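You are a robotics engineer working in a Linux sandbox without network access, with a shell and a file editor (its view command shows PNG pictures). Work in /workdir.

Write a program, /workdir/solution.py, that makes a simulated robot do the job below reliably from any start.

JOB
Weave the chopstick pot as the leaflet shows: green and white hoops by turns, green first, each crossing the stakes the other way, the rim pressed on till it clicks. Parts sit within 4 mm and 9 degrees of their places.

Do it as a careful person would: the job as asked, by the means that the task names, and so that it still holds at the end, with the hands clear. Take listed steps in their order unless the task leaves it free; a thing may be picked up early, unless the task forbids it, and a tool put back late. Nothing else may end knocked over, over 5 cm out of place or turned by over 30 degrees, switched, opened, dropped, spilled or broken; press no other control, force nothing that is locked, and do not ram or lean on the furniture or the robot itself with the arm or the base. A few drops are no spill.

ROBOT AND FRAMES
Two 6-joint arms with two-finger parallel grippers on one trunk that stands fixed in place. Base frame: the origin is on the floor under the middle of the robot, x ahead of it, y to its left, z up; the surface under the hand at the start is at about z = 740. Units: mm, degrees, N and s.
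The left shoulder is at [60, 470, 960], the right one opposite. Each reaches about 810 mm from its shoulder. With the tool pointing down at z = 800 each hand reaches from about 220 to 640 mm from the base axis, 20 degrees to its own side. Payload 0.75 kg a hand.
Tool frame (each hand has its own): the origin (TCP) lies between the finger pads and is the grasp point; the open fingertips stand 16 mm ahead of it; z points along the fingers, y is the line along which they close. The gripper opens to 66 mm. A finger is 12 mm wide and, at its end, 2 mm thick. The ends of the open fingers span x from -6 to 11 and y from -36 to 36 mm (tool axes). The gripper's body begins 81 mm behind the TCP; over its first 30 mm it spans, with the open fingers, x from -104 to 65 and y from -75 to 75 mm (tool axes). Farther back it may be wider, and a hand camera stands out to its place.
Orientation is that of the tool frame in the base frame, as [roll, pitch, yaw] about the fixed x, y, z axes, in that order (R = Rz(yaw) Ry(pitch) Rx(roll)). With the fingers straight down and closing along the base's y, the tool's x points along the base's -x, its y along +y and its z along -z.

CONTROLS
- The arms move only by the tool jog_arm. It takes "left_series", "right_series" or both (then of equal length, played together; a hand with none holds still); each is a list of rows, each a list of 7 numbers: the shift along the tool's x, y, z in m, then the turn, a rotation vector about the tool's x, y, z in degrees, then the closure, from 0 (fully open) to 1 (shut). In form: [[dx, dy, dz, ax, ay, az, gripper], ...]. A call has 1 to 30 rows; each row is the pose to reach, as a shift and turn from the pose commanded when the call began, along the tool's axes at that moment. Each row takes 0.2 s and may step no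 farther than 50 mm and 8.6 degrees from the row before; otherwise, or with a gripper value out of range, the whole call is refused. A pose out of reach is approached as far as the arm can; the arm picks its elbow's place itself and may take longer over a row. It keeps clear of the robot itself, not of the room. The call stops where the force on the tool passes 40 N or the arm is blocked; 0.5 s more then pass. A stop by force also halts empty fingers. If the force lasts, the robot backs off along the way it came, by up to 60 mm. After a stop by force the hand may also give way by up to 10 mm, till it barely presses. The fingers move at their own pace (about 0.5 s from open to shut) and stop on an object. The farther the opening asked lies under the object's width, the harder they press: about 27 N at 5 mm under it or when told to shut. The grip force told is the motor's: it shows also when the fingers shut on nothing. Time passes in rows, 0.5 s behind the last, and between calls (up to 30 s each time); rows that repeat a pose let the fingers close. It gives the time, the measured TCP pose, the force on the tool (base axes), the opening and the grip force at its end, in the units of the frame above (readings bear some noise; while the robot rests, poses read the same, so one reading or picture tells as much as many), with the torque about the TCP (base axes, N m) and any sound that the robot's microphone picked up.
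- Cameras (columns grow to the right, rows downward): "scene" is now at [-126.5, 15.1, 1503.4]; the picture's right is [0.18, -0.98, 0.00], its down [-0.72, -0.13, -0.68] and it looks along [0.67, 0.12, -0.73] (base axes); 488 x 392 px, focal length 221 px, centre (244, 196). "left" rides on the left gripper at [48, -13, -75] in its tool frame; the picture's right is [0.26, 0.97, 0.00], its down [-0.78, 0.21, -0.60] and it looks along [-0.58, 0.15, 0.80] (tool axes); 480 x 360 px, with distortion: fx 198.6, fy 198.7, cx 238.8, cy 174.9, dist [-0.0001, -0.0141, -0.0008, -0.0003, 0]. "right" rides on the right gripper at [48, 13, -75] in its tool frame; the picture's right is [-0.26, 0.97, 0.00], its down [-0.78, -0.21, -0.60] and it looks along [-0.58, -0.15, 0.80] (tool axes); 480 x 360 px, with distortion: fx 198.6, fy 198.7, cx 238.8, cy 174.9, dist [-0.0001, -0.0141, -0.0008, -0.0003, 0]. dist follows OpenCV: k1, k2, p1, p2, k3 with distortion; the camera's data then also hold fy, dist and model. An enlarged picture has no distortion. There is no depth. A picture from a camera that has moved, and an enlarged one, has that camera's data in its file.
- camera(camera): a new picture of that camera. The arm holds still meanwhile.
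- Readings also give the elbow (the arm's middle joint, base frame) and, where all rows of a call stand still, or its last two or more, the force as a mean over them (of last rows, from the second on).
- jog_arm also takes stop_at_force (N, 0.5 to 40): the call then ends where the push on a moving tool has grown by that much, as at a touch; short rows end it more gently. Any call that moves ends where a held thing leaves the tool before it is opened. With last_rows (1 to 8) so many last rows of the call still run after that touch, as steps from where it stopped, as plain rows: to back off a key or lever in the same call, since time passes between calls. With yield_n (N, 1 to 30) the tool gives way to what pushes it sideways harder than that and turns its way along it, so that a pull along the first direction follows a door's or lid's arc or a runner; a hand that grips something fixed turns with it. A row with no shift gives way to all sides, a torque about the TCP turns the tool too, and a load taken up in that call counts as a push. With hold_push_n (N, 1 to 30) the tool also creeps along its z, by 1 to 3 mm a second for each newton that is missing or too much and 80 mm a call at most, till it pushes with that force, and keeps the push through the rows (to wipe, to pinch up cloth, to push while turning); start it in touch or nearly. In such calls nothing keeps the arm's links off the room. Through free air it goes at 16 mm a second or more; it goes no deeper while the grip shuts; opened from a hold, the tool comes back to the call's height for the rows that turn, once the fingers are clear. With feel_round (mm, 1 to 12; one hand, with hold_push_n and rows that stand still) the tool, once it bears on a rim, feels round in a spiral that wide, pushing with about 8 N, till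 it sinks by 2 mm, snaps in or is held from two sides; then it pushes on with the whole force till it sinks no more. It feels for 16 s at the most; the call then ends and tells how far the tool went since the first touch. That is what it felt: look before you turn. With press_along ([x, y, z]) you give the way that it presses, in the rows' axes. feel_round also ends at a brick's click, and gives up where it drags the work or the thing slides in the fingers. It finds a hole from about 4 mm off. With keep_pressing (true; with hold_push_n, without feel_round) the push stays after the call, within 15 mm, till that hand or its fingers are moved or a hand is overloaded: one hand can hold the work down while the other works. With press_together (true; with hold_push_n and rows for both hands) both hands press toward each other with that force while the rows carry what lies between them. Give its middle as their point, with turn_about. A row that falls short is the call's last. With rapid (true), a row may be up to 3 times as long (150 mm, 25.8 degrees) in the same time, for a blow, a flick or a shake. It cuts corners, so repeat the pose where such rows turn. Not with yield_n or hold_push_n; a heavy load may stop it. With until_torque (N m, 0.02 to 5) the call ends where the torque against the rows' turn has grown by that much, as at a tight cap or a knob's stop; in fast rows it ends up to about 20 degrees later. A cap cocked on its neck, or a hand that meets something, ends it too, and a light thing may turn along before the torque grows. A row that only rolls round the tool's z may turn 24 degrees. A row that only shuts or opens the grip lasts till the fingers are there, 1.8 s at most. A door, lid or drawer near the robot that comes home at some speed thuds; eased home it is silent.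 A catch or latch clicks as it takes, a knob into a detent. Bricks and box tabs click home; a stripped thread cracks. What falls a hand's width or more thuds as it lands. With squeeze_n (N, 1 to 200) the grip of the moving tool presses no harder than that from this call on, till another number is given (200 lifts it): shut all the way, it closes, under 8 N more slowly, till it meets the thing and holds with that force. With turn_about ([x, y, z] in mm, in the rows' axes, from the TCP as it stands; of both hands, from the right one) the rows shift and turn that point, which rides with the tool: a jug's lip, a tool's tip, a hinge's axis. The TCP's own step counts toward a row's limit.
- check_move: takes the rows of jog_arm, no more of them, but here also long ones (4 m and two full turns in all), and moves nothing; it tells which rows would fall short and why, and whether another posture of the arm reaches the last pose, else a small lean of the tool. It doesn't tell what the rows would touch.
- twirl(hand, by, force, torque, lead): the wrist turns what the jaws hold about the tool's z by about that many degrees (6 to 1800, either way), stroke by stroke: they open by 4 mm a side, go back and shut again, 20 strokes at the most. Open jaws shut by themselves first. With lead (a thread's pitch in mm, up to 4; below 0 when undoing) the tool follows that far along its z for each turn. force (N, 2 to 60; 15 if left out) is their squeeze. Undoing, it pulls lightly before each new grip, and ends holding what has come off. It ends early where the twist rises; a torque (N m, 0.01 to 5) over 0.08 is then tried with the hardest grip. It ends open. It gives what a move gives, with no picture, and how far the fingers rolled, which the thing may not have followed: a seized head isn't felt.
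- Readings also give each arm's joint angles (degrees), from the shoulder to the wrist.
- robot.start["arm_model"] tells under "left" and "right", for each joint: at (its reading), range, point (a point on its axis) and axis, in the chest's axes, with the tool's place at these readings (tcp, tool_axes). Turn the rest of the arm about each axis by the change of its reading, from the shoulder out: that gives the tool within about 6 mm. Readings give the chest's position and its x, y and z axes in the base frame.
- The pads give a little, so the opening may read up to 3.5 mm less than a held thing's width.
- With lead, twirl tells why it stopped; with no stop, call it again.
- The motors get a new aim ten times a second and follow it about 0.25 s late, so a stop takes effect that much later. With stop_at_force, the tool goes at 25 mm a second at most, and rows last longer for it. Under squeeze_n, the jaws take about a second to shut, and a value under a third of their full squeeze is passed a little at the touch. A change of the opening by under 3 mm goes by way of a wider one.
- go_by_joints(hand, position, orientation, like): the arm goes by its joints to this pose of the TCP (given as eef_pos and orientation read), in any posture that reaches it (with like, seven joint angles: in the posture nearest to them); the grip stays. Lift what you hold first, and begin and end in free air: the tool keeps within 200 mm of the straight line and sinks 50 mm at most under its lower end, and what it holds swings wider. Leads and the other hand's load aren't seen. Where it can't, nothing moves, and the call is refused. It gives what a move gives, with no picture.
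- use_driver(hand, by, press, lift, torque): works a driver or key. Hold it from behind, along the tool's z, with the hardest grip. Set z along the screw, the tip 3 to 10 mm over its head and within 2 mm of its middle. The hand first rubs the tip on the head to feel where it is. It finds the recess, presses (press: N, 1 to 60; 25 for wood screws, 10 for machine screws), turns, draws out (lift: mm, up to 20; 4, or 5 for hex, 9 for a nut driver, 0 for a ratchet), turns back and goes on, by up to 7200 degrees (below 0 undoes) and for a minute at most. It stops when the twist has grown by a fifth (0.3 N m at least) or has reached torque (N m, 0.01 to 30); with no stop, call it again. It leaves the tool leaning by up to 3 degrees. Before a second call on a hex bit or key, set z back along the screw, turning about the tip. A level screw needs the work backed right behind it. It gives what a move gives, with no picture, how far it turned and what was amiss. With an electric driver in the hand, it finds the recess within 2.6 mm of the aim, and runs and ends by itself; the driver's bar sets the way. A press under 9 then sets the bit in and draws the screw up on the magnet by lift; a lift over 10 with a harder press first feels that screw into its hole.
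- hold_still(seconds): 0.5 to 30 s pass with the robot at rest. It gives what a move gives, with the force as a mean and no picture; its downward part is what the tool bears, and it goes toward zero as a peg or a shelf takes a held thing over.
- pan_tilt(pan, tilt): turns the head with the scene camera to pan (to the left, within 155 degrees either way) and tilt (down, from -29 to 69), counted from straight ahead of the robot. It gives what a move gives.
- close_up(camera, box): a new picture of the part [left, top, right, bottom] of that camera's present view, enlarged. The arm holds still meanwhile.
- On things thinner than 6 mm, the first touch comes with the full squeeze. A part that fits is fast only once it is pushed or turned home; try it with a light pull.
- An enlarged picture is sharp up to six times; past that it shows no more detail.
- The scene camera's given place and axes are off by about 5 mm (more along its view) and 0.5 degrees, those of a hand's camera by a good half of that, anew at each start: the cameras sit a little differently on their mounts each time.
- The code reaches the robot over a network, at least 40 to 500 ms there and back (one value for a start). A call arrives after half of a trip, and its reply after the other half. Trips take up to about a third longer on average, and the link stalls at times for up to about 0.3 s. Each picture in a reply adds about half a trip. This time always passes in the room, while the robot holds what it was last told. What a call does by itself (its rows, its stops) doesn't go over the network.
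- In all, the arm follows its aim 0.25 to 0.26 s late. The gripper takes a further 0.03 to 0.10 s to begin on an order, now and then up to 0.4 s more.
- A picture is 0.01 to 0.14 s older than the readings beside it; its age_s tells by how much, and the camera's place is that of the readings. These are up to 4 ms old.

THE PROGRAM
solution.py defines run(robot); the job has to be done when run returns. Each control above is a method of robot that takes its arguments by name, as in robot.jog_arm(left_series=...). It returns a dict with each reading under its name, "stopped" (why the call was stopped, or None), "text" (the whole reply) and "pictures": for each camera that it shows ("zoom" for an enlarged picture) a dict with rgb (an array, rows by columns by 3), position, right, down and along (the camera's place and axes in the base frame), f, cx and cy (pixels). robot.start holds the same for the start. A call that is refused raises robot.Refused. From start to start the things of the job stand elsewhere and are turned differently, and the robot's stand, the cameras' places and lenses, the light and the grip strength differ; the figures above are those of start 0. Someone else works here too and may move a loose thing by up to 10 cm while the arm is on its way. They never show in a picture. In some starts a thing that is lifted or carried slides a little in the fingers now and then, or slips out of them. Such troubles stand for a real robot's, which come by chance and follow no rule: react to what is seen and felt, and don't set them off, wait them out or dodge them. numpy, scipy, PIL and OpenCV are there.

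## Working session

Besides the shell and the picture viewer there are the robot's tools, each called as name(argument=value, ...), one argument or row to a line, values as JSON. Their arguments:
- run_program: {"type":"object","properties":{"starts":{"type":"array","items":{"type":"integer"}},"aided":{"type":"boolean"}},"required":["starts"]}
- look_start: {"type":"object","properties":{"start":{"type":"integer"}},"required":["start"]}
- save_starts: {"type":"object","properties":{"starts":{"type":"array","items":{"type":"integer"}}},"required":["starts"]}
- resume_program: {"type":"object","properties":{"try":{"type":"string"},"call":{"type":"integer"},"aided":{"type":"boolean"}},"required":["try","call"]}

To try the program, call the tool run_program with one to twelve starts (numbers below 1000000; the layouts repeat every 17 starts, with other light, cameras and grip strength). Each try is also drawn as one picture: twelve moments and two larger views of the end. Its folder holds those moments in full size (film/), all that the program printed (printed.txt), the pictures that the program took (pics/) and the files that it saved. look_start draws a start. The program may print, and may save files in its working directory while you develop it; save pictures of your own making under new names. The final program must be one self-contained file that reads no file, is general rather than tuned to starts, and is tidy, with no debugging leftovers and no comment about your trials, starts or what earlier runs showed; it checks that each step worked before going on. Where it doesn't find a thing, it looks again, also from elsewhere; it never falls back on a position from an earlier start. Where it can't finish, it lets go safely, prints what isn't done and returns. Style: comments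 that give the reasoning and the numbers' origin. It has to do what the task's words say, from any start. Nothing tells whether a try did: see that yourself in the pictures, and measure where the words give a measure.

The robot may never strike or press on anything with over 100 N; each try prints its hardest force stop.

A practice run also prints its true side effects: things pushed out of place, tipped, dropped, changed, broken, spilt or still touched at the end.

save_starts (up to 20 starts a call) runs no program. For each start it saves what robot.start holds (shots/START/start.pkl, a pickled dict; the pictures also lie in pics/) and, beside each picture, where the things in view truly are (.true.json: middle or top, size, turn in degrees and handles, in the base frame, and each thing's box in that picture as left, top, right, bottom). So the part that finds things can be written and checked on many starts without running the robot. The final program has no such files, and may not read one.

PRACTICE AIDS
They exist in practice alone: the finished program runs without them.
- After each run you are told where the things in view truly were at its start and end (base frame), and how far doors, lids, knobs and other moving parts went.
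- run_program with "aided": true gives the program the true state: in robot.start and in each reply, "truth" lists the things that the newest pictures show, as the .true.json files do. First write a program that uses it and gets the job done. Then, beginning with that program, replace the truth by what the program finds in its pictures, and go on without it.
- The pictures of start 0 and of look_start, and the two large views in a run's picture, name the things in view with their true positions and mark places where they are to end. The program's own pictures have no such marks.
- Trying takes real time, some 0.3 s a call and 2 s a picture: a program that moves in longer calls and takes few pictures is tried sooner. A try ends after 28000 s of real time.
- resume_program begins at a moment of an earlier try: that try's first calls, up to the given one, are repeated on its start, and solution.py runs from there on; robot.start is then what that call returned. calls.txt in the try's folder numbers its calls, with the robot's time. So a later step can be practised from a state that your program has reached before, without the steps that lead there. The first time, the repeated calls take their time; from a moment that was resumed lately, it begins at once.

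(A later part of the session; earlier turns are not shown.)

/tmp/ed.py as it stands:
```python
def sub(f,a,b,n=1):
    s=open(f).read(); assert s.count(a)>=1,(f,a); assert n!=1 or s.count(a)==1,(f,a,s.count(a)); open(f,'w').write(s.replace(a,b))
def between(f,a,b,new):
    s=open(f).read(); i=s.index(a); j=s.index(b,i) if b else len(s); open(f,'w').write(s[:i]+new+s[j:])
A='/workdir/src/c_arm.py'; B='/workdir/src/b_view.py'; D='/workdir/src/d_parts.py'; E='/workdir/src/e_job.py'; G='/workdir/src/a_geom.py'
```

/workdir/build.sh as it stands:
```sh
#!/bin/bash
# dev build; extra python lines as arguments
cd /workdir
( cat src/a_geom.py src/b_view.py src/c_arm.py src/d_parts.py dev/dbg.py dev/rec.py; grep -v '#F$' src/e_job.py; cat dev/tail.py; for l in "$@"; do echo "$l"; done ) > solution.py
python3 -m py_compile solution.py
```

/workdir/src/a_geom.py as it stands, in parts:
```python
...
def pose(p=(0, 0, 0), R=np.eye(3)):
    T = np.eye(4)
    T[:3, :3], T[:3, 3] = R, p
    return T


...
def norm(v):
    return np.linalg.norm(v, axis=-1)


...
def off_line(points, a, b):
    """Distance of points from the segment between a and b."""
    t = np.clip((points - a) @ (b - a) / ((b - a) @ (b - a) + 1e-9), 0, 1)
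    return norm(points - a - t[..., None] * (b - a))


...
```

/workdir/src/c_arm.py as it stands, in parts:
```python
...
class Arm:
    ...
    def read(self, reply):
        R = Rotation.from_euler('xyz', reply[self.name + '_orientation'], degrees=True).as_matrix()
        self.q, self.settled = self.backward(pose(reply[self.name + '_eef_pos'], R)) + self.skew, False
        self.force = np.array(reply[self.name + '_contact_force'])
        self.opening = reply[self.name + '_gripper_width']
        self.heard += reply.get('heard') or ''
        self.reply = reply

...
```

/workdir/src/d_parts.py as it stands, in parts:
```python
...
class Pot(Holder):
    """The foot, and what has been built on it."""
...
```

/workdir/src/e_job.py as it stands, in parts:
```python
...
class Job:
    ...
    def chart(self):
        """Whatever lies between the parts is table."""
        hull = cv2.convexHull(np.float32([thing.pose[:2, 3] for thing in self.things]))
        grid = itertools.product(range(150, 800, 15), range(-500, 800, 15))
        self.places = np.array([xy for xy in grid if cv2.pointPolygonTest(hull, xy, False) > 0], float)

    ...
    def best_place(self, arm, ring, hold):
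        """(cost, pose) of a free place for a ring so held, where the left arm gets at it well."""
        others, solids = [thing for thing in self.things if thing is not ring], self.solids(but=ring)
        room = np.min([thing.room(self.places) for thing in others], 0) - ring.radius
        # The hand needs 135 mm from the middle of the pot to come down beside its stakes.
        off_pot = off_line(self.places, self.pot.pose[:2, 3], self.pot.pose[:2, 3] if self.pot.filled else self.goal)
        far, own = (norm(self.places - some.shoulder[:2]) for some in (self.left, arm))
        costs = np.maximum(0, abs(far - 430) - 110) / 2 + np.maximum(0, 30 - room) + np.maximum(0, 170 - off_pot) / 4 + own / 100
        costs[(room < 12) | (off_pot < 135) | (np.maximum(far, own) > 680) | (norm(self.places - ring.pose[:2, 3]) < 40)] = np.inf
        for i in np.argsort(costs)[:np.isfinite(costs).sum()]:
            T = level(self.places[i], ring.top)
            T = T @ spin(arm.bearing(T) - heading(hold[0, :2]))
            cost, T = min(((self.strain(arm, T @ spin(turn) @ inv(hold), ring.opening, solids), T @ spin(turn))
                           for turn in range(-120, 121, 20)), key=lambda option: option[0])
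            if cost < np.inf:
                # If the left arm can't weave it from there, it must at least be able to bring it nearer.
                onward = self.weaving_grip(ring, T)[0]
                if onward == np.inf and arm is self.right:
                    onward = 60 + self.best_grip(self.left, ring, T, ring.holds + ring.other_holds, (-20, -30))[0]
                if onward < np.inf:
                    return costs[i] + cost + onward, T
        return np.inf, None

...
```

View /tmp/m.png

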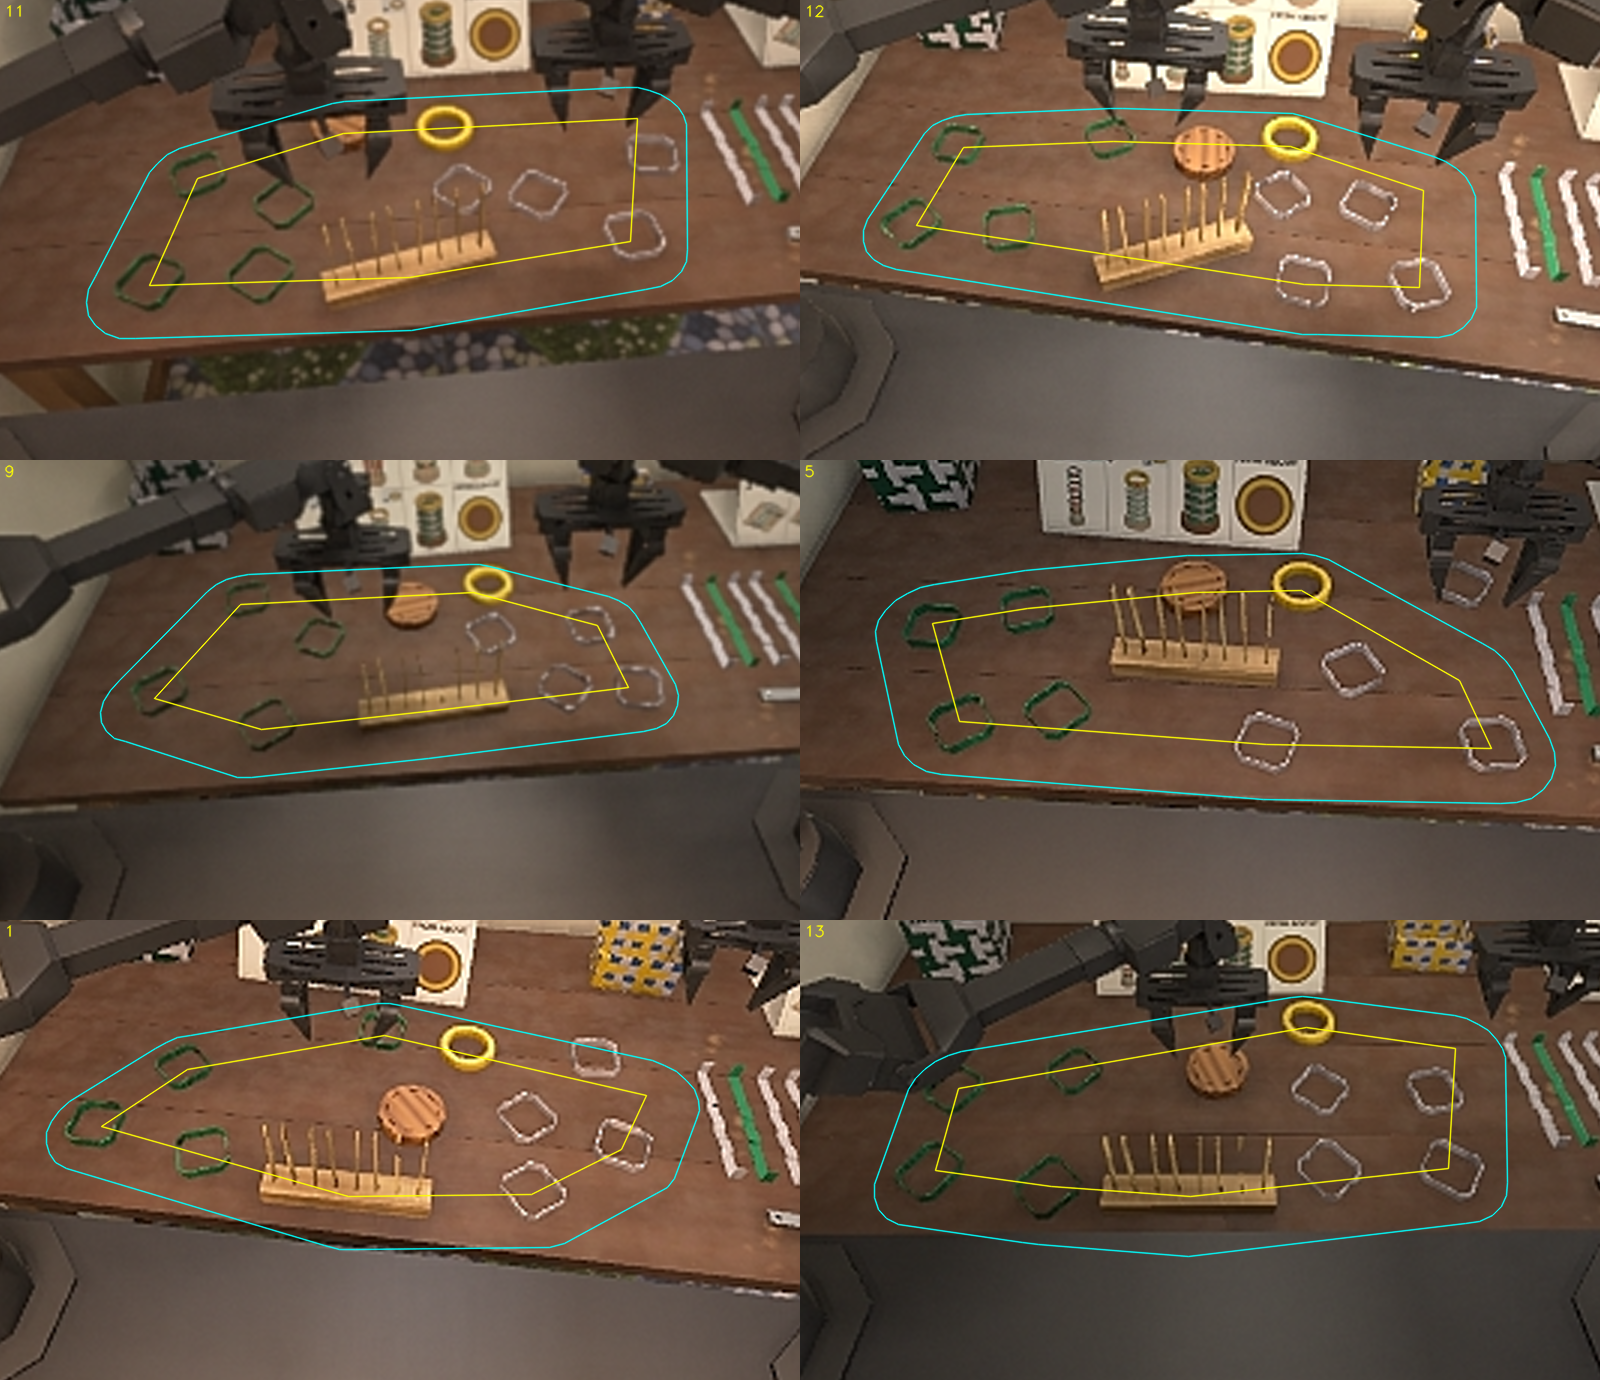

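```bash
cd /workdir && cat > /tmp/e3.py <<'EOF'
exec(open('/tmp/ed.py').read())
sub(E,'''        """Whatever lies between the parts is table."""''','''        """Whatever lies between the parts is table, and so is what their inner halves cover (20 mm)."""''')
sub(E,"cv2.pointPolygonTest(hull, xy, False) > 0","cv2.pointPolygonTest(hull, xy, True) > -20")
sub(E,'''        off_pot = off_line(self.places, self.pot.pose[:2, 3], self.pot.pose[:2, 3] if self.pot.filled else self.goal)
''','''        site = self.pot.pose[:2, 3] if self.pot.filled else self.goal
        off_pot = norm(self.places - site)
        room = np.minimum(room, off_line(self.places, self.pot.pose[:2, 3], site) - Pot.radius - ring.radius)
''')
EOF
python3 /tmp/e3.py && (python3 dev/plan_test.py "range(0,17,2)" > /tmp/p0.txt 2>&1 & python3 dev/plan_test.py "range(1,17,2)" > /tmp/p1.txt 2>&1; wait); cat /tmp/p0.txt /tmp/p1.txt | sort -n
```

```text
0 drag-fL47/0>505 pot505 5 4 6 3 7 2 0 1 [g] [w0/10] [g] wR>539 [w] [g] wR>539 [w] [g] wR>539 [w] drag-rR106/35>590 [r15/15] 41s
1 drag-fL99/5>495 pot495 5 6 4 7 3 0 2 1 [g] [w0/18] [g] wR>603 [w] [g] wR>603 [w8/13] [g0/18] wR>603 [w] drag-rR197/30>591 [r15/15] 49s
2 drag-fL92/0>500 pot500 2 3 1 4 0 5 7 6 [g] [w8/8] [g] wR>575 [w] [g] wR>575 [w] [g] wR>575 [w] rR12/12>575 [r] 46s
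3 pot481 7 6 0 5 1 4 2 3 [g] [w] [g] [w8/8] [g] wR>537 [w] [g] wR>537 [w] [r15/15] 39s
4 pot473 7 0 6 1 5 2 4 3 [g] [w] [g] wR>587 [w8/8] [g] wR>587 [w] [g] wR>587 [w8/8] drag-rR136/10>575 [r8/8] 43s
5 gL>401 drag-fL170/15>502 pot502 0 1 7 2 6 3 5/9 4/18 [g] [w] [g] wR>539 [w] [g] wR>539 [w] [g] wR>539 [w] rR30/30>539 [r] 51s
6 drag-fL128/5>494 pot494 3 4 2 5 1 6 0 7/9 [g] [w15/15] [g] wR>551 [w] [g] wR>551 [w] [g] wR>540 [w] rR12/12>540 [r] 45s
7 pot523 0 1 7 2 6 3 5 4 [g] wR>539 [w] [g] wR>539 [w] [g] wR>539 [w] [g] wR>539 [w] drag-rR199/30>575 [r] 52s
8 pot458 3 4 2 5 1 6 0 7 [g] [w] [g] [w] [g] wR>531 [w] [g] wR>531 [w] rR>531 [r] 42s
9 gL>397 drag-fL158/20>498 pot498 1 0 2 7 3 6/9 4w/24 5w/24 [g] [w15/23] [g] wR>582 [w8/8] [g] wR12/12>582 [w15/15] [g] wR12/12>582 [w15/15] drag-rR197/25>582 [r15/15] 52s
10 drag-fL33/0>505 pot505 4 5 3 6 2 7 1 0 [g] [w15/18] [g] [w15/15] [g] wR>551 [w] [g] wR>551 [w] rL22/22>321 [r] 35s
11 gL>580 gL>381 drag-fL192/35>502 pot502 2 1 3 0 4 7/18 5w/24 6w/24 [g] [w15/23] [g] wR>668 [w8/13] [g] wR>668 [w8/13] [g] wR12/12>569 [w] drag-rR171/40>615 [r] 60s
12 drag-fL146/20>496 pot496 6 7 5 0 4 1 3 2w/24 [g] [w8/13] [g] wR>606 [w] [g] wR>606 [w] [g] wR>606 [w] drag-rR151/20>623 [r15/15] 43s
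13 drag-fL125/10>496 pot496 1 2 0 3 7 4 6 5 [g] [w15/15] [g] wR>587 wL>353 [w] [g] wR>587 [w8/8] [g] wR>587 wL>321 [w] drag-rR243/15>587 [r15/15] 68s
14 drag-fL54/0>495 pot495 5 6 4 7 3 0 2 1 [g] [w15/15] [g] wR>583 [w8/8] [g] wR>583 [w8/8] [g] wR>583 [w] drag-rR195/10>583 [r8/8] 42s
15 pot482 3 4 2 5 1 6 0 7 [g] [w] [g] [w0/10] [g] wR>531 [w] [g15/15] wR>531 [w8/13] rR>536 [r] 32s
16 pot491 7 0 6 1 5 2 4 3 [g] [w] [g] [w] [g] wR>539 [w] [g] wR>539 [w] drag-rL190/30>495 [r] 40s
```

```bash
cd /workdir && ./build.sh && cat > dev/undef.py <<'EOF'
import ast,builtins,sys
src=open(sys.argv[1] if len(sys.argv)>1 else 'solution.py').read(); tree=ast.parse(src)
import symtable
top=symtable.symtable(src,'s','exec'); defined={s.get_name() for s in top.get_symbols() if s.is_assigned() or s.is_imported() or s.is_namespace()}|set(dir(builtins))
used=set()
def walk(t):
    for s in t.get_symbols():
        if s.is_global() and s.is_referenced():
            used.add(s.get_name())
            if s.get_name() not in defined: print('undefined',s.get_name(),'in',t.get_name())
        if t is not top and t.get_type()=='function' and s.is_local() and not s.is_referenced() and not s.is_parameter() and s.get_name()!='_' and not any(s.get_name() in c.get_identifiers() for c in t.get_children()): print('unused local',s.get_name(),'in',t.get_name())
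    for c in t.get_children(): walk(c)
walk(top)
attrs={n.attr for n in ast.walk(tree) if isinstance(n,ast.Attribute) and isinstance(n.ctx,ast.Load)}
names={n.id for n in ast.walk(tree) if isinstance(n,ast.Name) and isinstance(n.ctx,ast.Load)}
for n in ast.walk(tree):
    if isinstance(n,(ast.FunctionDef,ast.ClassDef)) and n.name not in attrs|names and not n.name.startswith('__'): print('unused def',n.name)
stored={n.attr for n in ast.walk(tree) if isinstance(n,ast.Attribute) and isinstance(n.ctx,ast.Store)}|{n.name for n in ast.walk(tree) if isinstance(n,ast.FunctionDef)}|{n.id for n in ast.walk(tree) if isinstance(n,ast.Name) and isinstance(n.ctx,ast.Store)}
for n in ast.walk(tree):
    if isinstance(n,ast.Attribute) and isinstance(n.value,ast.Name) and n.value.id in ('self','arm','pot','job','rack','ring','thing') and n.attr not in stored: print('unknown attr',n.value.id,n.attr,n.lineno)
EOF
python3 dev/undef.py
```

```text
unused local flats in hoop_ring
unused local off in search
unused local T in gaps
unused local sight in vantage
unused local rise in lane
unused local change in sink
unused local T in guesses
unused local depth in grips
unused local T in guesses
unused local h in tile
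unused local w in tile
unused local rims in study
unused local have in missing
unused local hull in chart
unused local path in drag_goals
unused local start in plan_drag
unused local goal in plan_drag
unused local blockers in plan_drag
unused local shifts in plan_drag
unused local solids in best_stake
unused local solids in weave
unused local touch in hand
unused def draw
unused def save
unknown attr arm __dict__ 1094
unknown attr arm __dict__ 1094
unknown attr arm __dict__ 1094
unknown attr job __dict__ 1096
```

run_program(
  starts=[0,9,11,14,16,18,19,21,23,27,29,30],
  aided=true,
)

```text
start 0: the program ran to its end; ended at 1742 s after 858 calls; force stops 0; side effects: none; picture: runs/024_start0/film.png
truly, at the start (base frame, mm): wooden pot foot middle [526.0, 181.0, 753.0], turned 86.0 degrees; bamboo stake middle [310.0, 258.0, 821.0], turned -68.0 degrees; bamboo stake middle [319.0, 235.0, 821.0], turned -68.0 degrees; bamboo stake middle [331.0, 206.0, 821.0], turned -68.0 degrees; bamboo stake middle [340.0, 183.0, 821.0], turned -68.0 degrees; bamboo stake middle [351.0, 154.0, 821.0], turned -68.0 degrees; bamboo stake middle [360.0, 131.0, 821.0], turned -68.0 degrees; bamboo stake middle [371.0, 105.0, 821.0], turned -68.0 degrees; bamboo stake middle [382.0, 76.0, 821.0], turned -68.0 degrees; strap hoop middle [316.0, 427.0, 747.0], turned 166.0 degrees; strap hoop middle [322.0, -92.0, 747.0], turned 7.0 degrees; strap hoop middle [352.0, 580.0, 747.0], turned -101.0 degrees; strap hoop middle [358.0, -214.0, 747.0], turned 179.0 degrees; strap hoop middle [576.0, 377.0, 747.0], turned -9.0 degrees; strap hoop middle [449.0, -60.0, 747.0], turned -26.0 degrees; strap hoop middle [583.0, 504.0, 747.0], turned -68.0 degrees
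truly, at the end (base frame, mm): wooden pot foot middle [478.0, 192.0, 753.0], turned 86.0 degrees; bamboo stake middle [503.0, 163.0, 819.0], turned -49.0 degrees; bamboo stake middle [516.0, 190.0, 819.0], turned 176.0 degrees; bamboo stake middle [475.0, 154.0, 819.0], turned -94.0 degrees; bamboo stake middle [507.0, 217.0, 819.0], turned -139.0 degrees; bamboo stake middle [449.0, 167.0, 819.0], turned -139.0 degrees; bamboo stake middle [481.0, 230.0, 819.0], turned -94.0 degrees; bamboo stake middle [440.0, 195.0, 819.0], turned 176.0 degrees; bamboo stake middle [453.0, 221.0, 819.0], turned 131.0 degrees; strap hoop middle [477.0, 193.0, 773.0], turned 132.0 degrees; strap hoop middle [478.0, 191.0, 788.0], turned -5.0 degrees; strap hoop middle [476.0, 192.0, 863.0], turned -140.0 degrees; strap hoop middle [477.0, 193.0, 848.0], turned 177.0 degrees; strap hoop middle [477.0, 193.0, 833.0], turned -50.0 degrees; strap hoop middle [478.0, 194.0, 818.0], turned -93.0 degrees; strap hoop middle [479.0, 194.0, 803.0], turned -50.0 degrees
The pot is woven, and its rim has clicked.
calls 858 time 1741.5

start 9: the program ran to its end; ended at 1760 s after 777 calls; force stops 0; side effects: none; picture: runs/024_start9/film.png
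truly, at the start (base frame, mm): wooden pot foot middle [559.0, 46.0, 753.0], turned -73.0 degrees; bamboo stake middle [331.0, 108.0, 821.0], turned -84.0 degrees; bamboo stake middle [334.0, 83.0, 821.0], turned -84.0 degrees; bamboo stake middle [337.0, 52.0, 821.0], turned -84.0 degrees; bamboo stake middle [339.0, 27.0, 821.0], turned -84.0 degrees; bamboo stake middle [342.0, -4.0, 821.0], turned -84.0 degrees; bamboo stake middle [344.0, -28.0, 821.0], turned -84.0 degrees; bamboo stake middle [347.0, -56.0, 821.0], turned -84.0 degrees; bamboo stake middle [350.0, -88.0, 821.0], turned -84.0 degrees; strap hoop middle [332.0, 271.0, 747.0], turned -102.0 degrees; strap hoop middle [366.0, -203.0, 747.0], turned -86.0 degrees; strap hoop middle [405.0, 454.0, 747.0], turned 79.0 degrees; strap hoop middle [357.0, -324.0, 747.0], turned 125.0 degrees; strap hoop middle [500.0, 207.0, 747.0], turned -67.0 degrees; strap hoop middle [487.0, -95.0, 747.0], turned -106.0 degrees; strap hoop middle [605.0, 354.0, 747.0], turned 148.0 degrees
truly, at the end (base frame, mm): wooden pot foot middle [436.0, 156.0, 753.0], turned -71.0 degrees; bamboo stake middle [469.0, 140.0, 819.0], turned 154.0 degrees; bamboo stake middle [448.0, 121.0, 819.0], turned -71.0 degrees; bamboo stake middle [471.0, 169.0, 819.0], turned -161.0 degrees; bamboo stake middle [419.0, 123.0, 819.0], turned -116.0 degrees; bamboo stake middle [452.0, 190.0, 819.0], turned -116.0 degrees; bamboo stake middle [400.0, 144.0, 819.0], turned -161.0 degrees; bamboo stake middle [423.0, 193.0, 819.0], turned -71.0 degrees; bamboo stake middle [401.0, 173.0, 819.0], turned -26.0 degrees; strap hoop middle [435.0, 158.0, 833.0], turned -71.0 degrees; strap hoop middle [434.0, 157.0, 818.0], turned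 -116.0 degrees; strap hoop middle [435.0, 158.0, 863.0], turned 19.0 degrees; strap hoop middle [435.0, 158.0, 848.0], turned 61.0 degrees; strap hoop middle [434.0, 157.0, 773.0], turned -71.0 degrees; strap hoop middle [434.0, 157.0, 788.0], turned -116.0 degrees; strap hoop middle [434.0, 157.0, 803.0], turned 109.0 degrees
Trying again: the left arm does not reach as planned.
Trying again: the left arm does not reach as planned.
Trying again: the left arm does not reach as planned.
The pot is woven, and its rim has clicked.
calls 777 time 1759.8

start 11: the program ran to its end; ended at 1895 s after 868 calls; force stops 0; side effects: none; picture: runs/024_start11/film.png
truly, at the start (base frame, mm): wooden pot foot middle [655.0, 114.0, 753.0], turned -122.0 degrees; bamboo stake middle [346.0, 112.0, 821.0], turned -78.0 degrees; bamboo stake middle [351.0, 88.0, 821.0], turned -78.0 degrees; bamboo stake middle [358.0, 57.0, 821.0], turned -78.0 degrees; bamboo stake middle [364.0, 33.0, 821.0], turned -78.0 degrees; bamboo stake middle [370.0, 2.0, 821.0], turned -78.0 degrees; bamboo stake middle [376.0, -22.0, 821.0], turned -78.0 degrees; bamboo stake middle [382.0, -49.0, 821.0], turned -78.0 degrees; bamboo stake middle [388.0, -80.0, 821.0], turned -78.0 degrees; strap hoop middle [385.0, 220.0, 747.0], turned -82.0 degrees; strap hoop middle [506.0, -66.0, 747.0], turned -88.0 degrees; strap hoop middle [387.0, 368.0, 747.0], turned -73.0 degrees; strap hoop middle [398.0, -299.0, 747.0], turned -38.0 degrees; strap hoop middle [506.0, 199.0, 747.0], turned -90.0 degrees; strap hoop middle [484.0, -177.0, 747.0], turned 7.0 degrees; strap hoop middle [576.0, 336.0, 747.0], turned 69.0 degrees
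truly, at the end (base frame, mm): wooden pot foot middle [493.0, 228.0, 753.0], turned -122.0 degrees; bamboo stake middle [525.0, 208.0, 819.0], turned -32.0 degrees; bamboo stake middle [530.0, 237.0, 819.0], turned -167.0 degrees; bamboo stake middle [501.0, 191.0, 819.0], turned -77.0 degrees; bamboo stake middle [512.0, 261.0, 819.0], turned -122.0 degrees; bamboo stake middle [473.0, 196.0, 819.0], turned -122.0 degrees; bamboo stake middle [484.0, 265.0, 819.0], turned -77.0 degrees; bamboo stake middle [456.0, 219.0, 819.0], turned 13.0 degrees; bamboo stake middle [460.0, 248.0, 819.0], turned -32.0 degrees; strap hoop middle [494.0, 228.0, 833.0], turned -166.0 degrees; strap hoop middle [492.0, 227.0, 788.0], turned -31.0 degrees; strap hoop middle [492.0, 227.0, 773.0], turned -77.0 degrees; strap hoop middle [494.0, 228.0, 848.0], turned -31.0 degrees; strap hoop middle [492.0, 229.0, 863.0], turned 13.0 degrees; strap hoop middle [492.0, 229.0, 818.0], turned -30.0 degrees; strap hoop middle [493.0, 230.0, 803.0], turned 14.0 degrees
Trying again: the left arm does not reach as planned.
Trying again: no way to lay the white hoop down.
Trying again: the white hoop is not where it was.
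Trying again: the left arm does not reach as planned.
Trying again: the rim does not go over the stakes.
The pot is woven, and its rim has clicked.
calls 868 time 1895.0

start 14: the program ran to its end; ended at 2080 s after 820 calls; force stops 0; side effects: none; picture: runs/024_start14/film.png
truly, at the start (base frame, mm): wooden pot foot middle [454.0, 93.0, 753.0], turned 69.0 degrees; bamboo stake middle [275.0, 176.0, 821.0], turned -90.0 degrees; bamboo stake middle [275.0, 152.0, 821.0], turned -90.0 degrees; bamboo stake middle [275.0, 120.0, 821.0], turned -90.0 degrees; bamboo stake middle [275.0, 96.0, 821.0], turned -90.0 degrees; bamboo stake middle [275.0, 64.0, 821.0], turned -90.0 degrees; bamboo stake middle [275.0, 40.0, 821.0], turned -90.0 degrees; bamboo stake middle [275.0, 12.0, 821.0], turned -90.0 degrees; bamboo stake middle [275.0, -20.0, 821.0], turned -90.0 degrees; strap hoop middle [296.0, 299.0, 747.0], turned -151.0 degrees; strap hoop middle [269.0, -121.0, 747.0], turned 82.0 degrees; strap hoop middle [361.0, 463.0, 747.0], turned -20.0 degrees; strap hoop middle [335.0, -252.0, 747.0], turned -20.0 degrees; strap hoop middle [454.0, 247.0, 747.0], turned -171.0 degrees; strap hoop middle [423.0, -129.0, 747.0], turned 16.0 degrees; strap hoop middle [482.0, 373.0, 747.0], turned 11.0 degrees
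truly, at the end (base frame, mm): wooden pot foot middle [390.0, 125.0, 753.0], turned 72.0 degrees; bamboo stake middle [407.0, 91.0, 819.0], turned -64.0 degrees; bamboo stake middle [426.0, 113.0, 819.0], turned 162.0 degrees; bamboo stake middle [378.0, 89.0, 819.0], turned -108.0 degrees; bamboo stake middle [424.0, 142.0, 819.0], turned -153.0 degrees; bamboo stake middle [356.0, 108.0, 819.0], turned -153.0 degrees; bamboo stake middle [402.0, 161.0, 819.0], turned -108.0 degrees; bamboo stake middle [354.0, 137.0, 819.0], turned 161.0 degrees; bamboo stake middle [373.0, 159.0, 819.0], turned 116.0 degrees; strap hoop middle [389.0, 124.0, 803.0], turned -154.0 degrees; strap hoop middle [389.0, 124.0, 788.0], turned 162.0 degrees; strap hoop middle [390.0, 124.0, 863.0], turned 26.0 degrees; strap hoop middle [392.0, 123.0, 848.0], turned -19.0 degrees; strap hoop middle [390.0, 125.0, 773.0], turned -149.0 degrees; strap hoop middle [389.0, 125.0, 818.0], turned -19.0 degrees; strap hoop middle [389.0, 125.0, 833.0], turned 26.0 degrees
Trying again: the white hoop is not where it was.
Trying again: the left arm does not reach as planned.
Trying again: the left arm does not reach as planned.
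The pot is woven, and its rim has clicked.
calls 820 time 2079.8

start 16: the program ran to its end; ended at 1384 s after 650 calls; force stops 0; side effects: none; picture: runs/024_start16/film.png
truly, at the start (base frame, mm): wooden pot foot middle [489.0, 231.0, 753.0], turned -8.0 degrees; bamboo stake middle [296.0, 353.0, 821.0], turned -104.0 degrees; bamboo stake middle [290.0, 329.0, 821.0], turned -104.0 degrees; bamboo stake middle [282.0, 299.0, 821.0], turned -104.0 degrees; bamboo stake middle [276.0, 275.0, 821.0], turned -104.0 degrees; bamboo stake middle [269.0, 244.0, 821.0], turned -104.0 degrees; bamboo stake middle [263.0, 221.0, 821.0], turned -104.0 degrees; bamboo stake middle [257.0, 193.0, 821.0], turned -104.0 degrees; bamboo stake middle [249.0, 163.0, 821.0], turned -104.0 degrees; strap hoop middle [401.0, 348.0, 747.0], turned -179.0 degrees; strap hoop middle [290.0, 11.0, 747.0], turned -96.0 degrees; strap hoop middle [302.0, 482.0, 747.0], turned -39.0 degrees; strap hoop middle [345.0, -153.0, 747.0], turned -27.0 degrees; strap hoop middle [554.0, 391.0, 747.0], turned 177.0 degrees; strap hoop middle [462.0, 86.0, 747.0], turned -9.0 degrees; strap hoop middle [428.0, 545.0, 747.0], turned 175.0 degrees
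truly, at the end (base frame, mm): wooden pot foot middle [487.0, 231.0, 753.0], turned -6.0 degrees; bamboo stake middle [525.0, 227.0, 819.0], turned 174.0 degrees; bamboo stake middle [511.0, 202.0, 819.0], turned -51.0 degrees; bamboo stake middle [517.0, 255.0, 819.0], turned -141.0 degrees; bamboo stake middle [483.0, 193.0, 819.0], turned -96.0 degrees; bamboo stake middle [491.0, 269.0, 819.0], turned -96.0 degrees; bamboo stake middle [458.0, 207.0, 819.0], turned -141.0 degrees; bamboo stake middle [449.0, 235.0, 819.0], turned 174.0 degrees; bamboo stake middle [464.0, 261.0, 819.0], turned 129.0 degrees; strap hoop middle [486.0, 233.0, 863.0], turned 129.0 degrees; strap hoop middle [486.0, 231.0, 788.0], turned -96.0 degrees; strap hoop middle [487.0, 231.0, 773.0], turned -52.0 degrees; strap hoop middle [485.0, 231.0, 848.0], turned -8.0 degrees; strap hoop middle [488.0, 232.0, 803.0], turned -141.0 degrees; strap hoop middle [488.0, 232.0, 818.0], turned -6.0 degrees; strap hoop middle [486.0, 232.0, 833.0], turned -141.0 degrees
Trying again: the left arm does not reach as planned.
The pot is woven, and its rim has clicked.
calls 650 time 1384.2

start 18: the program ran to its end; ended at 2026 s after 944 calls; force stops 0; side effects: none; picture: runs/024_start18/film.png
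truly, at the start (base frame, mm): wooden pot foot middle [438.0, 22.0, 753.0], turned 45.0 degrees; bamboo stake middle [294.0, 195.0, 821.0], turned -89.0 degrees; bamboo stake middle [294.0, 171.0, 821.0], turned -89.0 degrees; bamboo stake middle [295.0, 140.0, 821.0], turned -89.0 degrees; bamboo stake middle [295.0, 115.0, 821.0], turned -89.0 degrees; bamboo stake middle [296.0, 84.0, 821.0], turned -89.0 degrees; bamboo stake middle [296.0, 59.0, 821.0], turned -89.0 degrees; bamboo stake middle [296.0, 31.0, 821.0], turned -89.0 degrees; bamboo stake middle [297.0, 0.0, 821.0], turned -89.0 degrees; strap hoop middle [338.0, 317.0, 747.0], turned -114.0 degrees; strap hoop middle [331.0, -155.0, 747.0], turned 81.0 degrees; strap hoop middle [367.0, 491.0, 747.0], turned -136.0 degrees; strap hoop middle [424.0, -289.0, 747.0], turned -63.0 degrees; strap hoop middle [615.0, 86.0, 747.0], turned 129.0 degrees; strap hoop middle [458.0, -152.0, 747.0], turned -7.0 degrees; strap hoop middle [495.0, 397.0, 747.0], turned 2.0 degrees
truly, at the end (base frame, mm): wooden pot foot middle [394.0, 87.0, 753.0], turned 47.0 degrees; bamboo stake middle [422.0, 61.0, 819.0], turned 137.0 degrees; bamboo stake middle [396.0, 49.0, 819.0], turned -88.0 degrees; bamboo stake middle [432.0, 88.0, 819.0], turned -178.0 degrees; bamboo stake middle [368.0, 59.0, 819.0], turned -133.0 degrees; bamboo stake middle [420.0, 115.0, 819.0], turned -133.0 degrees; bamboo stake middle [356.0, 86.0, 819.0], turned -178.0 degrees; bamboo stake middle [392.0, 125.0, 819.0], turned -88.0 degrees; bamboo stake middle [366.0, 113.0, 819.0], turned 137.0 degrees; strap hoop middle [395.0, 88.0, 833.0], turned -133.0 degrees; strap hoop middle [393.0, 87.0, 788.0], turned 92.0 degrees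; strap hoop middle [393.0, 86.0, 773.0], turned 136.0 degrees; strap hoop middle [394.0, 87.0, 848.0], turned -86.0 degrees; strap hoop middle [393.0, 88.0, 863.0], turned 50.0 degrees; strap hoop middle [393.0, 88.0, 818.0], turned -87.0 degrees; strap hoop middle [393.0, 88.0, 803.0], turned -43.0 degrees
Trying again: the left arm does not reach as planned.
Trying again: the white hoop is not where it was.
Trying again: the left arm does not reach as planned.
Trying again: the rim is not in the fingers.
The pot is woven, and its rim has clicked.
calls 944 time 2026.2

start 19: the program ran to its end; ended at 2088 s after 891 calls; force stops 0; side effects: none; picture: runs/024_start19/film.png
truly, at the start (base frame, mm): wooden pot foot middle [452.0, 67.0, 753.0], turned -174.0 degrees; bamboo stake middle [277.0, 233.0, 821.0], turned -96.0 degrees; bamboo stake middle [274.0, 208.0, 821.0], turned -96.0 degrees; bamboo stake middle [271.0, 177.0, 821.0], turned -96.0 degrees; bamboo stake middle [268.0, 153.0, 821.0], turned -96.0 degrees; bamboo stake middle [265.0, 121.0, 821.0], turned -96.0 degrees; bamboo stake middle [262.0, 97.0, 821.0], turned -96.0 degrees; bamboo stake middle [259.0, 69.0, 821.0], turned -96.0 degrees; bamboo stake middle [256.0, 38.0, 821.0], turned -96.0 degrees; strap hoop middle [411.0, 208.0, 747.0], turned 19.0 degrees; strap hoop middle [301.0, -96.0, 747.0], turned -88.0 degrees; strap hoop middle [332.0, 422.0, 747.0], turned -93.0 degrees; strap hoop middle [292.0, -298.0, 747.0], turned -54.0 degrees; strap hoop middle [573.0, 310.0, 747.0], turned -60.0 degrees; strap hoop middle [446.0, -160.0, 747.0], turned 5.0 degrees; strap hoop middle [439.0, 424.0, 747.0], turned -93.0 degrees
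truly, at the end (base frame, mm): wooden pot foot middle [365.0, 78.0, 753.0], turned -168.0 degrees; bamboo stake middle [397.0, 57.0, 819.0], turned 147.0 degrees; bamboo stake middle [373.0, 40.0, 819.0], turned -78.0 degrees; bamboo stake middle [402.0, 86.0, 819.0], turned -168.0 degrees; bamboo stake middle [344.0, 46.0, 819.0], turned -123.0 degrees; bamboo stake middle [386.0, 110.0, 819.0], turned -123.0 degrees; bamboo stake middle [328.0, 70.0, 819.0], turned -168.0 degrees; bamboo stake middle [357.0, 115.0, 819.0], turned -78.0 degrees; bamboo stake middle [333.0, 98.0, 819.0], turned 147.0 degrees; strap hoop middle [366.0, 78.0, 773.0], turned 14.0 degrees; strap hoop middle [364.0, 77.0, 788.0], turned -122.0 degrees; strap hoop middle [365.0, 78.0, 863.0], turned -78.0 degrees; strap hoop middle [363.0, 77.0, 848.0], turned -123.0 degrees; strap hoop middle [365.0, 78.0, 803.0], turned -78.0 degrees; strap hoop middle [364.0, 78.0, 818.0], turned -33.0 degrees; strap hoop middle [364.0, 78.0, 833.0], turned -78.0 degrees
Trying again: the left arm does not reach as planned.
Trying again: the right arm does not reach as planned.
Trying again: the rim is not in the fingers.
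Trying again: the rim cannot be brought over its place.
The pot is woven, and its rim has clicked.
calls 891 time 2088.0

start 21: the program ran to its end; ended at 1535 s after 655 calls; force stops 0; side effects: none; picture: runs/024_start21/film.png
truly, at the start (base frame, mm): wooden pot foot middle [371.0, 114.0, 753.0], turned -22.0 degrees; bamboo stake middle [250.0, 137.0, 821.0], turned -86.0 degrees; bamboo stake middle [251.0, 113.0, 821.0], turned -86.0 degrees; bamboo stake middle [253.0, 81.0, 821.0], turned -86.0 degrees; bamboo stake middle [255.0, 57.0, 821.0], turned -86.0 degrees; bamboo stake middle [257.0, 26.0, 821.0], turned -86.0 degrees; bamboo stake middle [259.0, 1.0, 821.0], turned -86.0 degrees; bamboo stake middle [261.0, -27.0, 821.0], turned -86.0 degrees; bamboo stake middle [263.0, -58.0, 821.0], turned -86.0 degrees; strap hoop middle [280.0, 245.0, 747.0], turned -101.0 degrees; strap hoop middle [241.0, -162.0, 747.0], turned -74.0 degrees; strap hoop middle [266.0, 413.0, 747.0], turned 43.0 degrees; strap hoop middle [237.0, -309.0, 747.0], turned -54.0 degrees; strap hoop middle [497.0, 257.0, 747.0], turned 98.0 degrees; strap hoop middle [353.0, -41.0, 747.0], turned 171.0 degrees; strap hoop middle [523.0, 373.0, 747.0], turned 92.0 degrees
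truly, at the end (base frame, mm): wooden pot foot middle [365.0, 123.0, 753.0], turned -21.0 degrees; bamboo stake middle [380.0, 88.0, 819.0], turned -66.0 degrees; bamboo stake middle [400.0, 109.0, 819.0], turned 159.0 degrees; bamboo stake middle [351.0, 87.0, 819.0], turned -111.0 degrees; bamboo stake middle [400.0, 138.0, 819.0], turned -156.0 degrees; bamboo stake middle [330.0, 107.0, 819.0], turned -156.0 degrees; bamboo stake middle [378.0, 158.0, 819.0], turned -111.0 degrees; bamboo stake middle [329.0, 136.0, 819.0], turned 159.0 degrees; bamboo stake middle [349.0, 158.0, 819.0], turned 114.0 degrees; strap hoop middle [363.0, 124.0, 863.0], turned -65.0 degrees; strap hoop middle [364.0, 122.0, 818.0], turned 156.0 degrees; strap hoop middle [363.0, 123.0, 773.0], turned 24.0 degrees; strap hoop middle [366.0, 124.0, 848.0], turned -112.0 degrees; strap hoop middle [364.0, 123.0, 803.0], turned 114.0 degrees; strap hoop middle [365.0, 124.0, 788.0], turned 156.0 degrees; strap hoop middle [365.0, 124.0, 833.0], turned 114.0 degrees
Trying again: the left arm does not reach as planned.
Trying again: the left arm does not reach as planned.
The pot is woven, and its rim has clicked.
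calls 655 time 1535.0

start 23: the program ran to its end; ended at 1676 s after 696 calls; force stops 0; side effects: none; picture: runs/024_start23/film.png
truly, at the start (base frame, mm): wooden pot foot middle [551.0, 144.0, 753.0], turned -178.0 degrees; bamboo stake middle [316.0, 141.0, 821.0], turned -95.0 degrees; bamboo stake middle [313.0, 117.0, 821.0], turned -95.0 degrees; bamboo stake middle [310.0, 86.0, 821.0], turned -95.0 degrees; bamboo stake middle [308.0, 61.0, 821.0], turned -95.0 degrees; bamboo stake middle [305.0, 30.0, 821.0], turned -95.0 degrees; bamboo stake middle [303.0, 5.0, 821.0], turned -95.0 degrees; bamboo stake middle [300.0, -22.0, 821.0], turned -95.0 degrees; bamboo stake middle [297.0, -54.0, 821.0], turned -95.0 degrees; strap hoop middle [303.0, 245.0, 747.0], turned -88.0 degrees; strap hoop middle [278.0, -162.0, 747.0], turned -87.0 degrees; strap hoop middle [290.0, 382.0, 747.0], turned 117.0 degrees; strap hoop middle [268.0, -319.0, 747.0], turned -37.0 degrees; strap hoop middle [420.0, 153.0, 747.0], turned -153.0 degrees; strap hoop middle [409.0, -89.0, 747.0], turned -17.0 degrees; strap hoop middle [462.0, 425.0, 747.0], turned 154.0 degrees
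truly, at the end (base frame, mm): wooden pot foot middle [526.0, 274.0, 753.0], turned -178.0 degrees; bamboo stake middle [564.0, 276.0, 819.0], turned -178.0 degrees; bamboo stake middle [553.0, 249.0, 819.0], turned -43.0 degrees; bamboo stake middle [527.0, 237.0, 819.0], turned -88.0 degrees; bamboo stake middle [552.0, 302.0, 819.0], turned -133.0 degrees; bamboo stake middle [500.0, 247.0, 819.0], turned -133.0 degrees; bamboo stake middle [524.0, 313.0, 819.0], turned -88.0 degrees; bamboo stake middle [487.0, 273.0, 819.0], turned -178.0 degrees; bamboo stake middle [497.0, 300.0, 819.0], turned 137.0 degrees; strap hoop middle [524.0, 275.0, 803.0], turned -88.0 degrees; strap hoop middle [525.0, 276.0, 818.0], turned -131.0 degrees; strap hoop middle [525.0, 275.0, 773.0], turned 92.0 degrees; strap hoop middle [524.0, 275.0, 848.0], turned -40.0 degrees; strap hoop middle [524.0, 276.0, 863.0], turned -88.0 degrees; strap hoop middle [525.0, 276.0, 788.0], turned -43.0 degrees; strap hoop middle [525.0, 276.0, 833.0], turned 94.0 degrees
Trying again: the foot is not where it was.
The pot is woven, and its rim has clicked.
calls 696 time 1676.0

start 27: the program ran to its end; ended at 2511 s after 1323 calls; force stops 0; side effects: none; picture: runs/024_start27/film.png
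truly, at the start (base frame, mm): wooden pot foot middle [509.0, 175.0, 753.0], turned 104.0 degrees; bamboo stake middle [364.0, 235.0, 821.0], turned -108.0 degrees; bamboo stake middle [357.0, 212.0, 821.0], turned -108.0 degrees; bamboo stake middle [347.0, 182.0, 821.0], turned -108.0 degrees; bamboo stake middle [339.0, 158.0, 821.0], turned -108.0 degrees; bamboo stake middle [329.0, 129.0, 821.0], turned -108.0 degrees; bamboo stake middle [322.0, 105.0, 821.0], turned -108.0 degrees; bamboo stake middle [313.0, 79.0, 821.0], turned -108.0 degrees; bamboo stake middle [303.0, 49.0, 821.0], turned -108.0 degrees; strap hoop middle [274.0, 349.0, 747.0], turned -52.0 degrees; strap hoop middle [308.0, -131.0, 747.0], turned -96.0 degrees; strap hoop middle [311.0, 475.0, 747.0], turned 88.0 degrees; strap hoop middle [305.0, -277.0, 747.0], turned 119.0 degrees; strap hoop middle [460.0, 355.0, 747.0], turned -120.0 degrees; strap hoop middle [439.0, -70.0, 747.0], turned 0.0 degrees; strap hoop middle [498.0, 488.0, 747.0], turned -144.0 degrees
truly, at the end (base frame, mm): wooden pot foot middle [474.0, 196.0, 753.0], turned 107.0 degrees; bamboo stake middle [507.0, 179.0, 819.0], turned 152.0 degrees; bamboo stake middle [485.0, 160.0, 819.0], turned -73.0 degrees; bamboo stake middle [508.0, 209.0, 820.0], turned -163.0 degrees; bamboo stake middle [456.0, 162.0, 819.0], turned -117.0 degrees; bamboo stake middle [492.0, 231.0, 819.0], turned -118.0 degrees; bamboo stake middle [437.0, 185.0, 819.0], turned -163.0 degrees; bamboo stake middle [462.0, 232.0, 819.0], turned -73.0 degrees; bamboo stake middle [440.0, 214.0, 819.0], turned 152.0 degrees; strap hoop middle [473.0, 196.0, 803.0], turned -75.0 degrees; strap hoop middle [473.0, 196.0, 818.0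], turned 152.0 degrees; strap hoop middle [473.0, 195.0, 863.0], turned 108.0 degrees; strap hoop middle [473.0, 197.0, 848.0], turned 61.0 degrees; strap hoop middle [473.0, 196.0, 833.0], turned -164.0 degrees; strap hoop middle [474.0, 196.0, 788.0], turned -24.0 degrees; strap hoop middle [473.0, 196.0, 773.0], turned -163.0 degrees
Trying again: the white hoop is not where it was.
Trying again: the white hoop is nowhere near its old place.
Trying again: the rim has not clicked.
Trying again: the rim has not clicked.
Trying again: the rim has not clicked.
Trying again: the rim has not clicked.
Trying again: the rim has not clicked.
Trying again: the rim has not clicked.
Trying again: the rim has not clicked.
Trying again: the rim has not clicked.
Not done: 0 stakes and 0 hoops are missing, and the rim is not pressed on.
calls 1323 time 2511.2

start 29: the program ran to its end; ended at 1601 s after 784 calls; force stops 0; side effects: none; picture: runs/024_start29/film.png
truly, at the start (base frame, mm): wooden pot foot middle [547.0, 52.0, 753.0], turned 10.0 degrees; bamboo stake middle [299.0, 158.0, 821.0], turned -63.0 degrees; bamboo stake middle [310.0, 136.0, 821.0], turned -63.0 degrees; bamboo stake middle [325.0, 108.0, 821.0], turned -63.0 degrees; bamboo stake middle [336.0, 86.0, 821.0], turned -63.0 degrees; bamboo stake middle [351.0, 58.0, 821.0], turned -63.0 degrees; bamboo stake middle [362.0, 37.0, 821.0], turned -63.0 degrees; bamboo stake middle [375.0, 12.0, 821.0], turned -63.0 degrees; bamboo stake middle [389.0, -16.0, 821.0], turned -63.0 degrees; strap hoop middle [355.0, 327.0, 747.0], turned -116.0 degrees; strap hoop middle [329.0, -119.0, 747.0], turned -53.0 degrees; strap hoop middle [341.0, 476.0, 747.0], turned -171.0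 degrees; strap hoop middle [351.0, -283.0, 747.0], turned -115.0 degrees; strap hoop middle [563.0, 213.0, 747.0], turned 78.0 degrees; strap hoop middle [485.0, -81.0, 747.0], turned -4.0 degrees; strap hoop middle [509.0, 460.0, 747.0], turned -48.0 degrees
truly, at the end (base frame, mm): wooden pot foot middle [441.0, 145.0, 753.0], turned 14.0 degrees; bamboo stake middle [473.0, 125.0, 819.0], turned 149.0 degrees; bamboo stake middle [450.0, 108.0, 819.0], turned -76.0 degrees; bamboo stake middle [477.0, 154.0, 819.0], turned -166.0 degrees; bamboo stake middle [421.0, 112.0, 819.0], turned -121.0 degrees; bamboo stake middle [460.0, 177.0, 819.0], turned -121.0 degrees; bamboo stake middle [404.0, 136.0, 819.0], turned -166.0 degrees; bamboo stake middle [432.0, 182.0, 819.0], turned -76.0 degrees; bamboo stake middle [408.0, 164.0, 819.0], turned -31.0 degrees; strap hoop middle [441.0, 146.0, 803.0], turned -166.0 degrees; strap hoop middle [440.0, 145.0, 788.0], turned -30.0 degrees; strap hoop middle [441.0, 146.0, 833.0], turned 105.0 degrees; strap hoop middle [440.0, 145.0, 878.0], turned -121.0 degrees; strap hoop middle [440.0, 145.0, 863.0], turned 15.0 degrees; strap hoop middle [442.0, 145.0, 818.0], turned 59.0 degrees; strap hoop middle [440.0, 146.0, 773.0], turned -76.0 degrees
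Trying again: the left arm does not reach as planned.
The pot is woven, and its rim has clicked.
calls 784 time 1601.0

start 30: the program ran to its end; ended at 1547 s after 756 calls; force stops 0; side effects: none; picture: runs/024_start30/film.png
truly, at the start (base frame, mm): wooden pot foot middle [475.0, 9.0, 753.0], turned -152.0 degrees; bamboo stake middle [263.0, 142.0, 821.0], turned -90.0 degrees; bamboo stake middle [263.0, 117.0, 821.0], turned -90.0 degrees; bamboo stake middle [263.0, 86.0, 821.0], turned -90.0 degrees; bamboo stake middle [263.0, 61.0, 821.0], turned -90.0 degrees; bamboo stake middle [263.0, 30.0, 821.0], turned -90.0 degrees; bamboo stake middle [263.0, 5.0, 821.0], turned -90.0 degrees; bamboo stake middle [263.0, -23.0, 821.0], turned -90.0 degrees; bamboo stake middle [263.0, -54.0, 821.0], turned -90.0 degrees; strap hoop middle [279.0, 241.0, 747.0], turned -89.0 degrees; strap hoop middle [302.0, -148.0, 747.0], turned 87.0 degrees; strap hoop middle [304.0, 412.0, 747.0], turned -76.0 degrees; strap hoop middle [303.0, -321.0, 747.0], turned 11.0 degrees; strap hoop middle [481.0, 242.0, 747.0], turned 2.0 degrees; strap hoop middle [439.0, -153.0, 747.0], turned 95.0 degrees; strap hoop middle [446.0, 425.0, 747.0], turned -167.0 degrees
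truly, at the end (base frame, mm): wooden pot foot middle [394.0, 90.0, 753.0], turned -149.0 degrees; bamboo stake middle [414.0, 58.0, 819.0], turned -59.0 degrees; bamboo stake middle [431.0, 81.0, 819.0], turned 166.0 degrees; bamboo stake middle [385.0, 54.0, 819.0], turned -104.0 degrees; bamboo stake middle [427.0, 110.0, 819.0], turned -149.0 degrees; bamboo stake middle [362.0, 71.0, 819.0], turned -149.0 degrees; bamboo stake middle [403.0, 127.0, 819.0], turned -104.0 degrees; bamboo stake middle [357.0, 100.0, 819.0], turned 166.0 degrees; bamboo stake middle [375.0, 123.0, 819.0], turned 121.0 degrees; strap hoop middle [394.0, 90.0, 773.0], turned -58.0 degrees; strap hoop middle [393.0, 91.0, 788.0], turned 76.0 degrees; strap hoop middle [394.0, 92.0, 833.0], turned -60.0 degrees; strap hoop middle [394.0, 91.0, 848.0], turned 73.0 degrees; strap hoop middle [394.0, 91.0, 803.0], turned 30.0 degrees; strap hoop middle [394.0, 91.0, 818.0], turned 75.0 degrees; strap hoop middle [395.0, 90.0, 863.0], turned -143.0 degrees
Trying again: the left arm does not reach as planned.
The pot is woven, and its rim has clicked.
calls 756 time 1546.8
```

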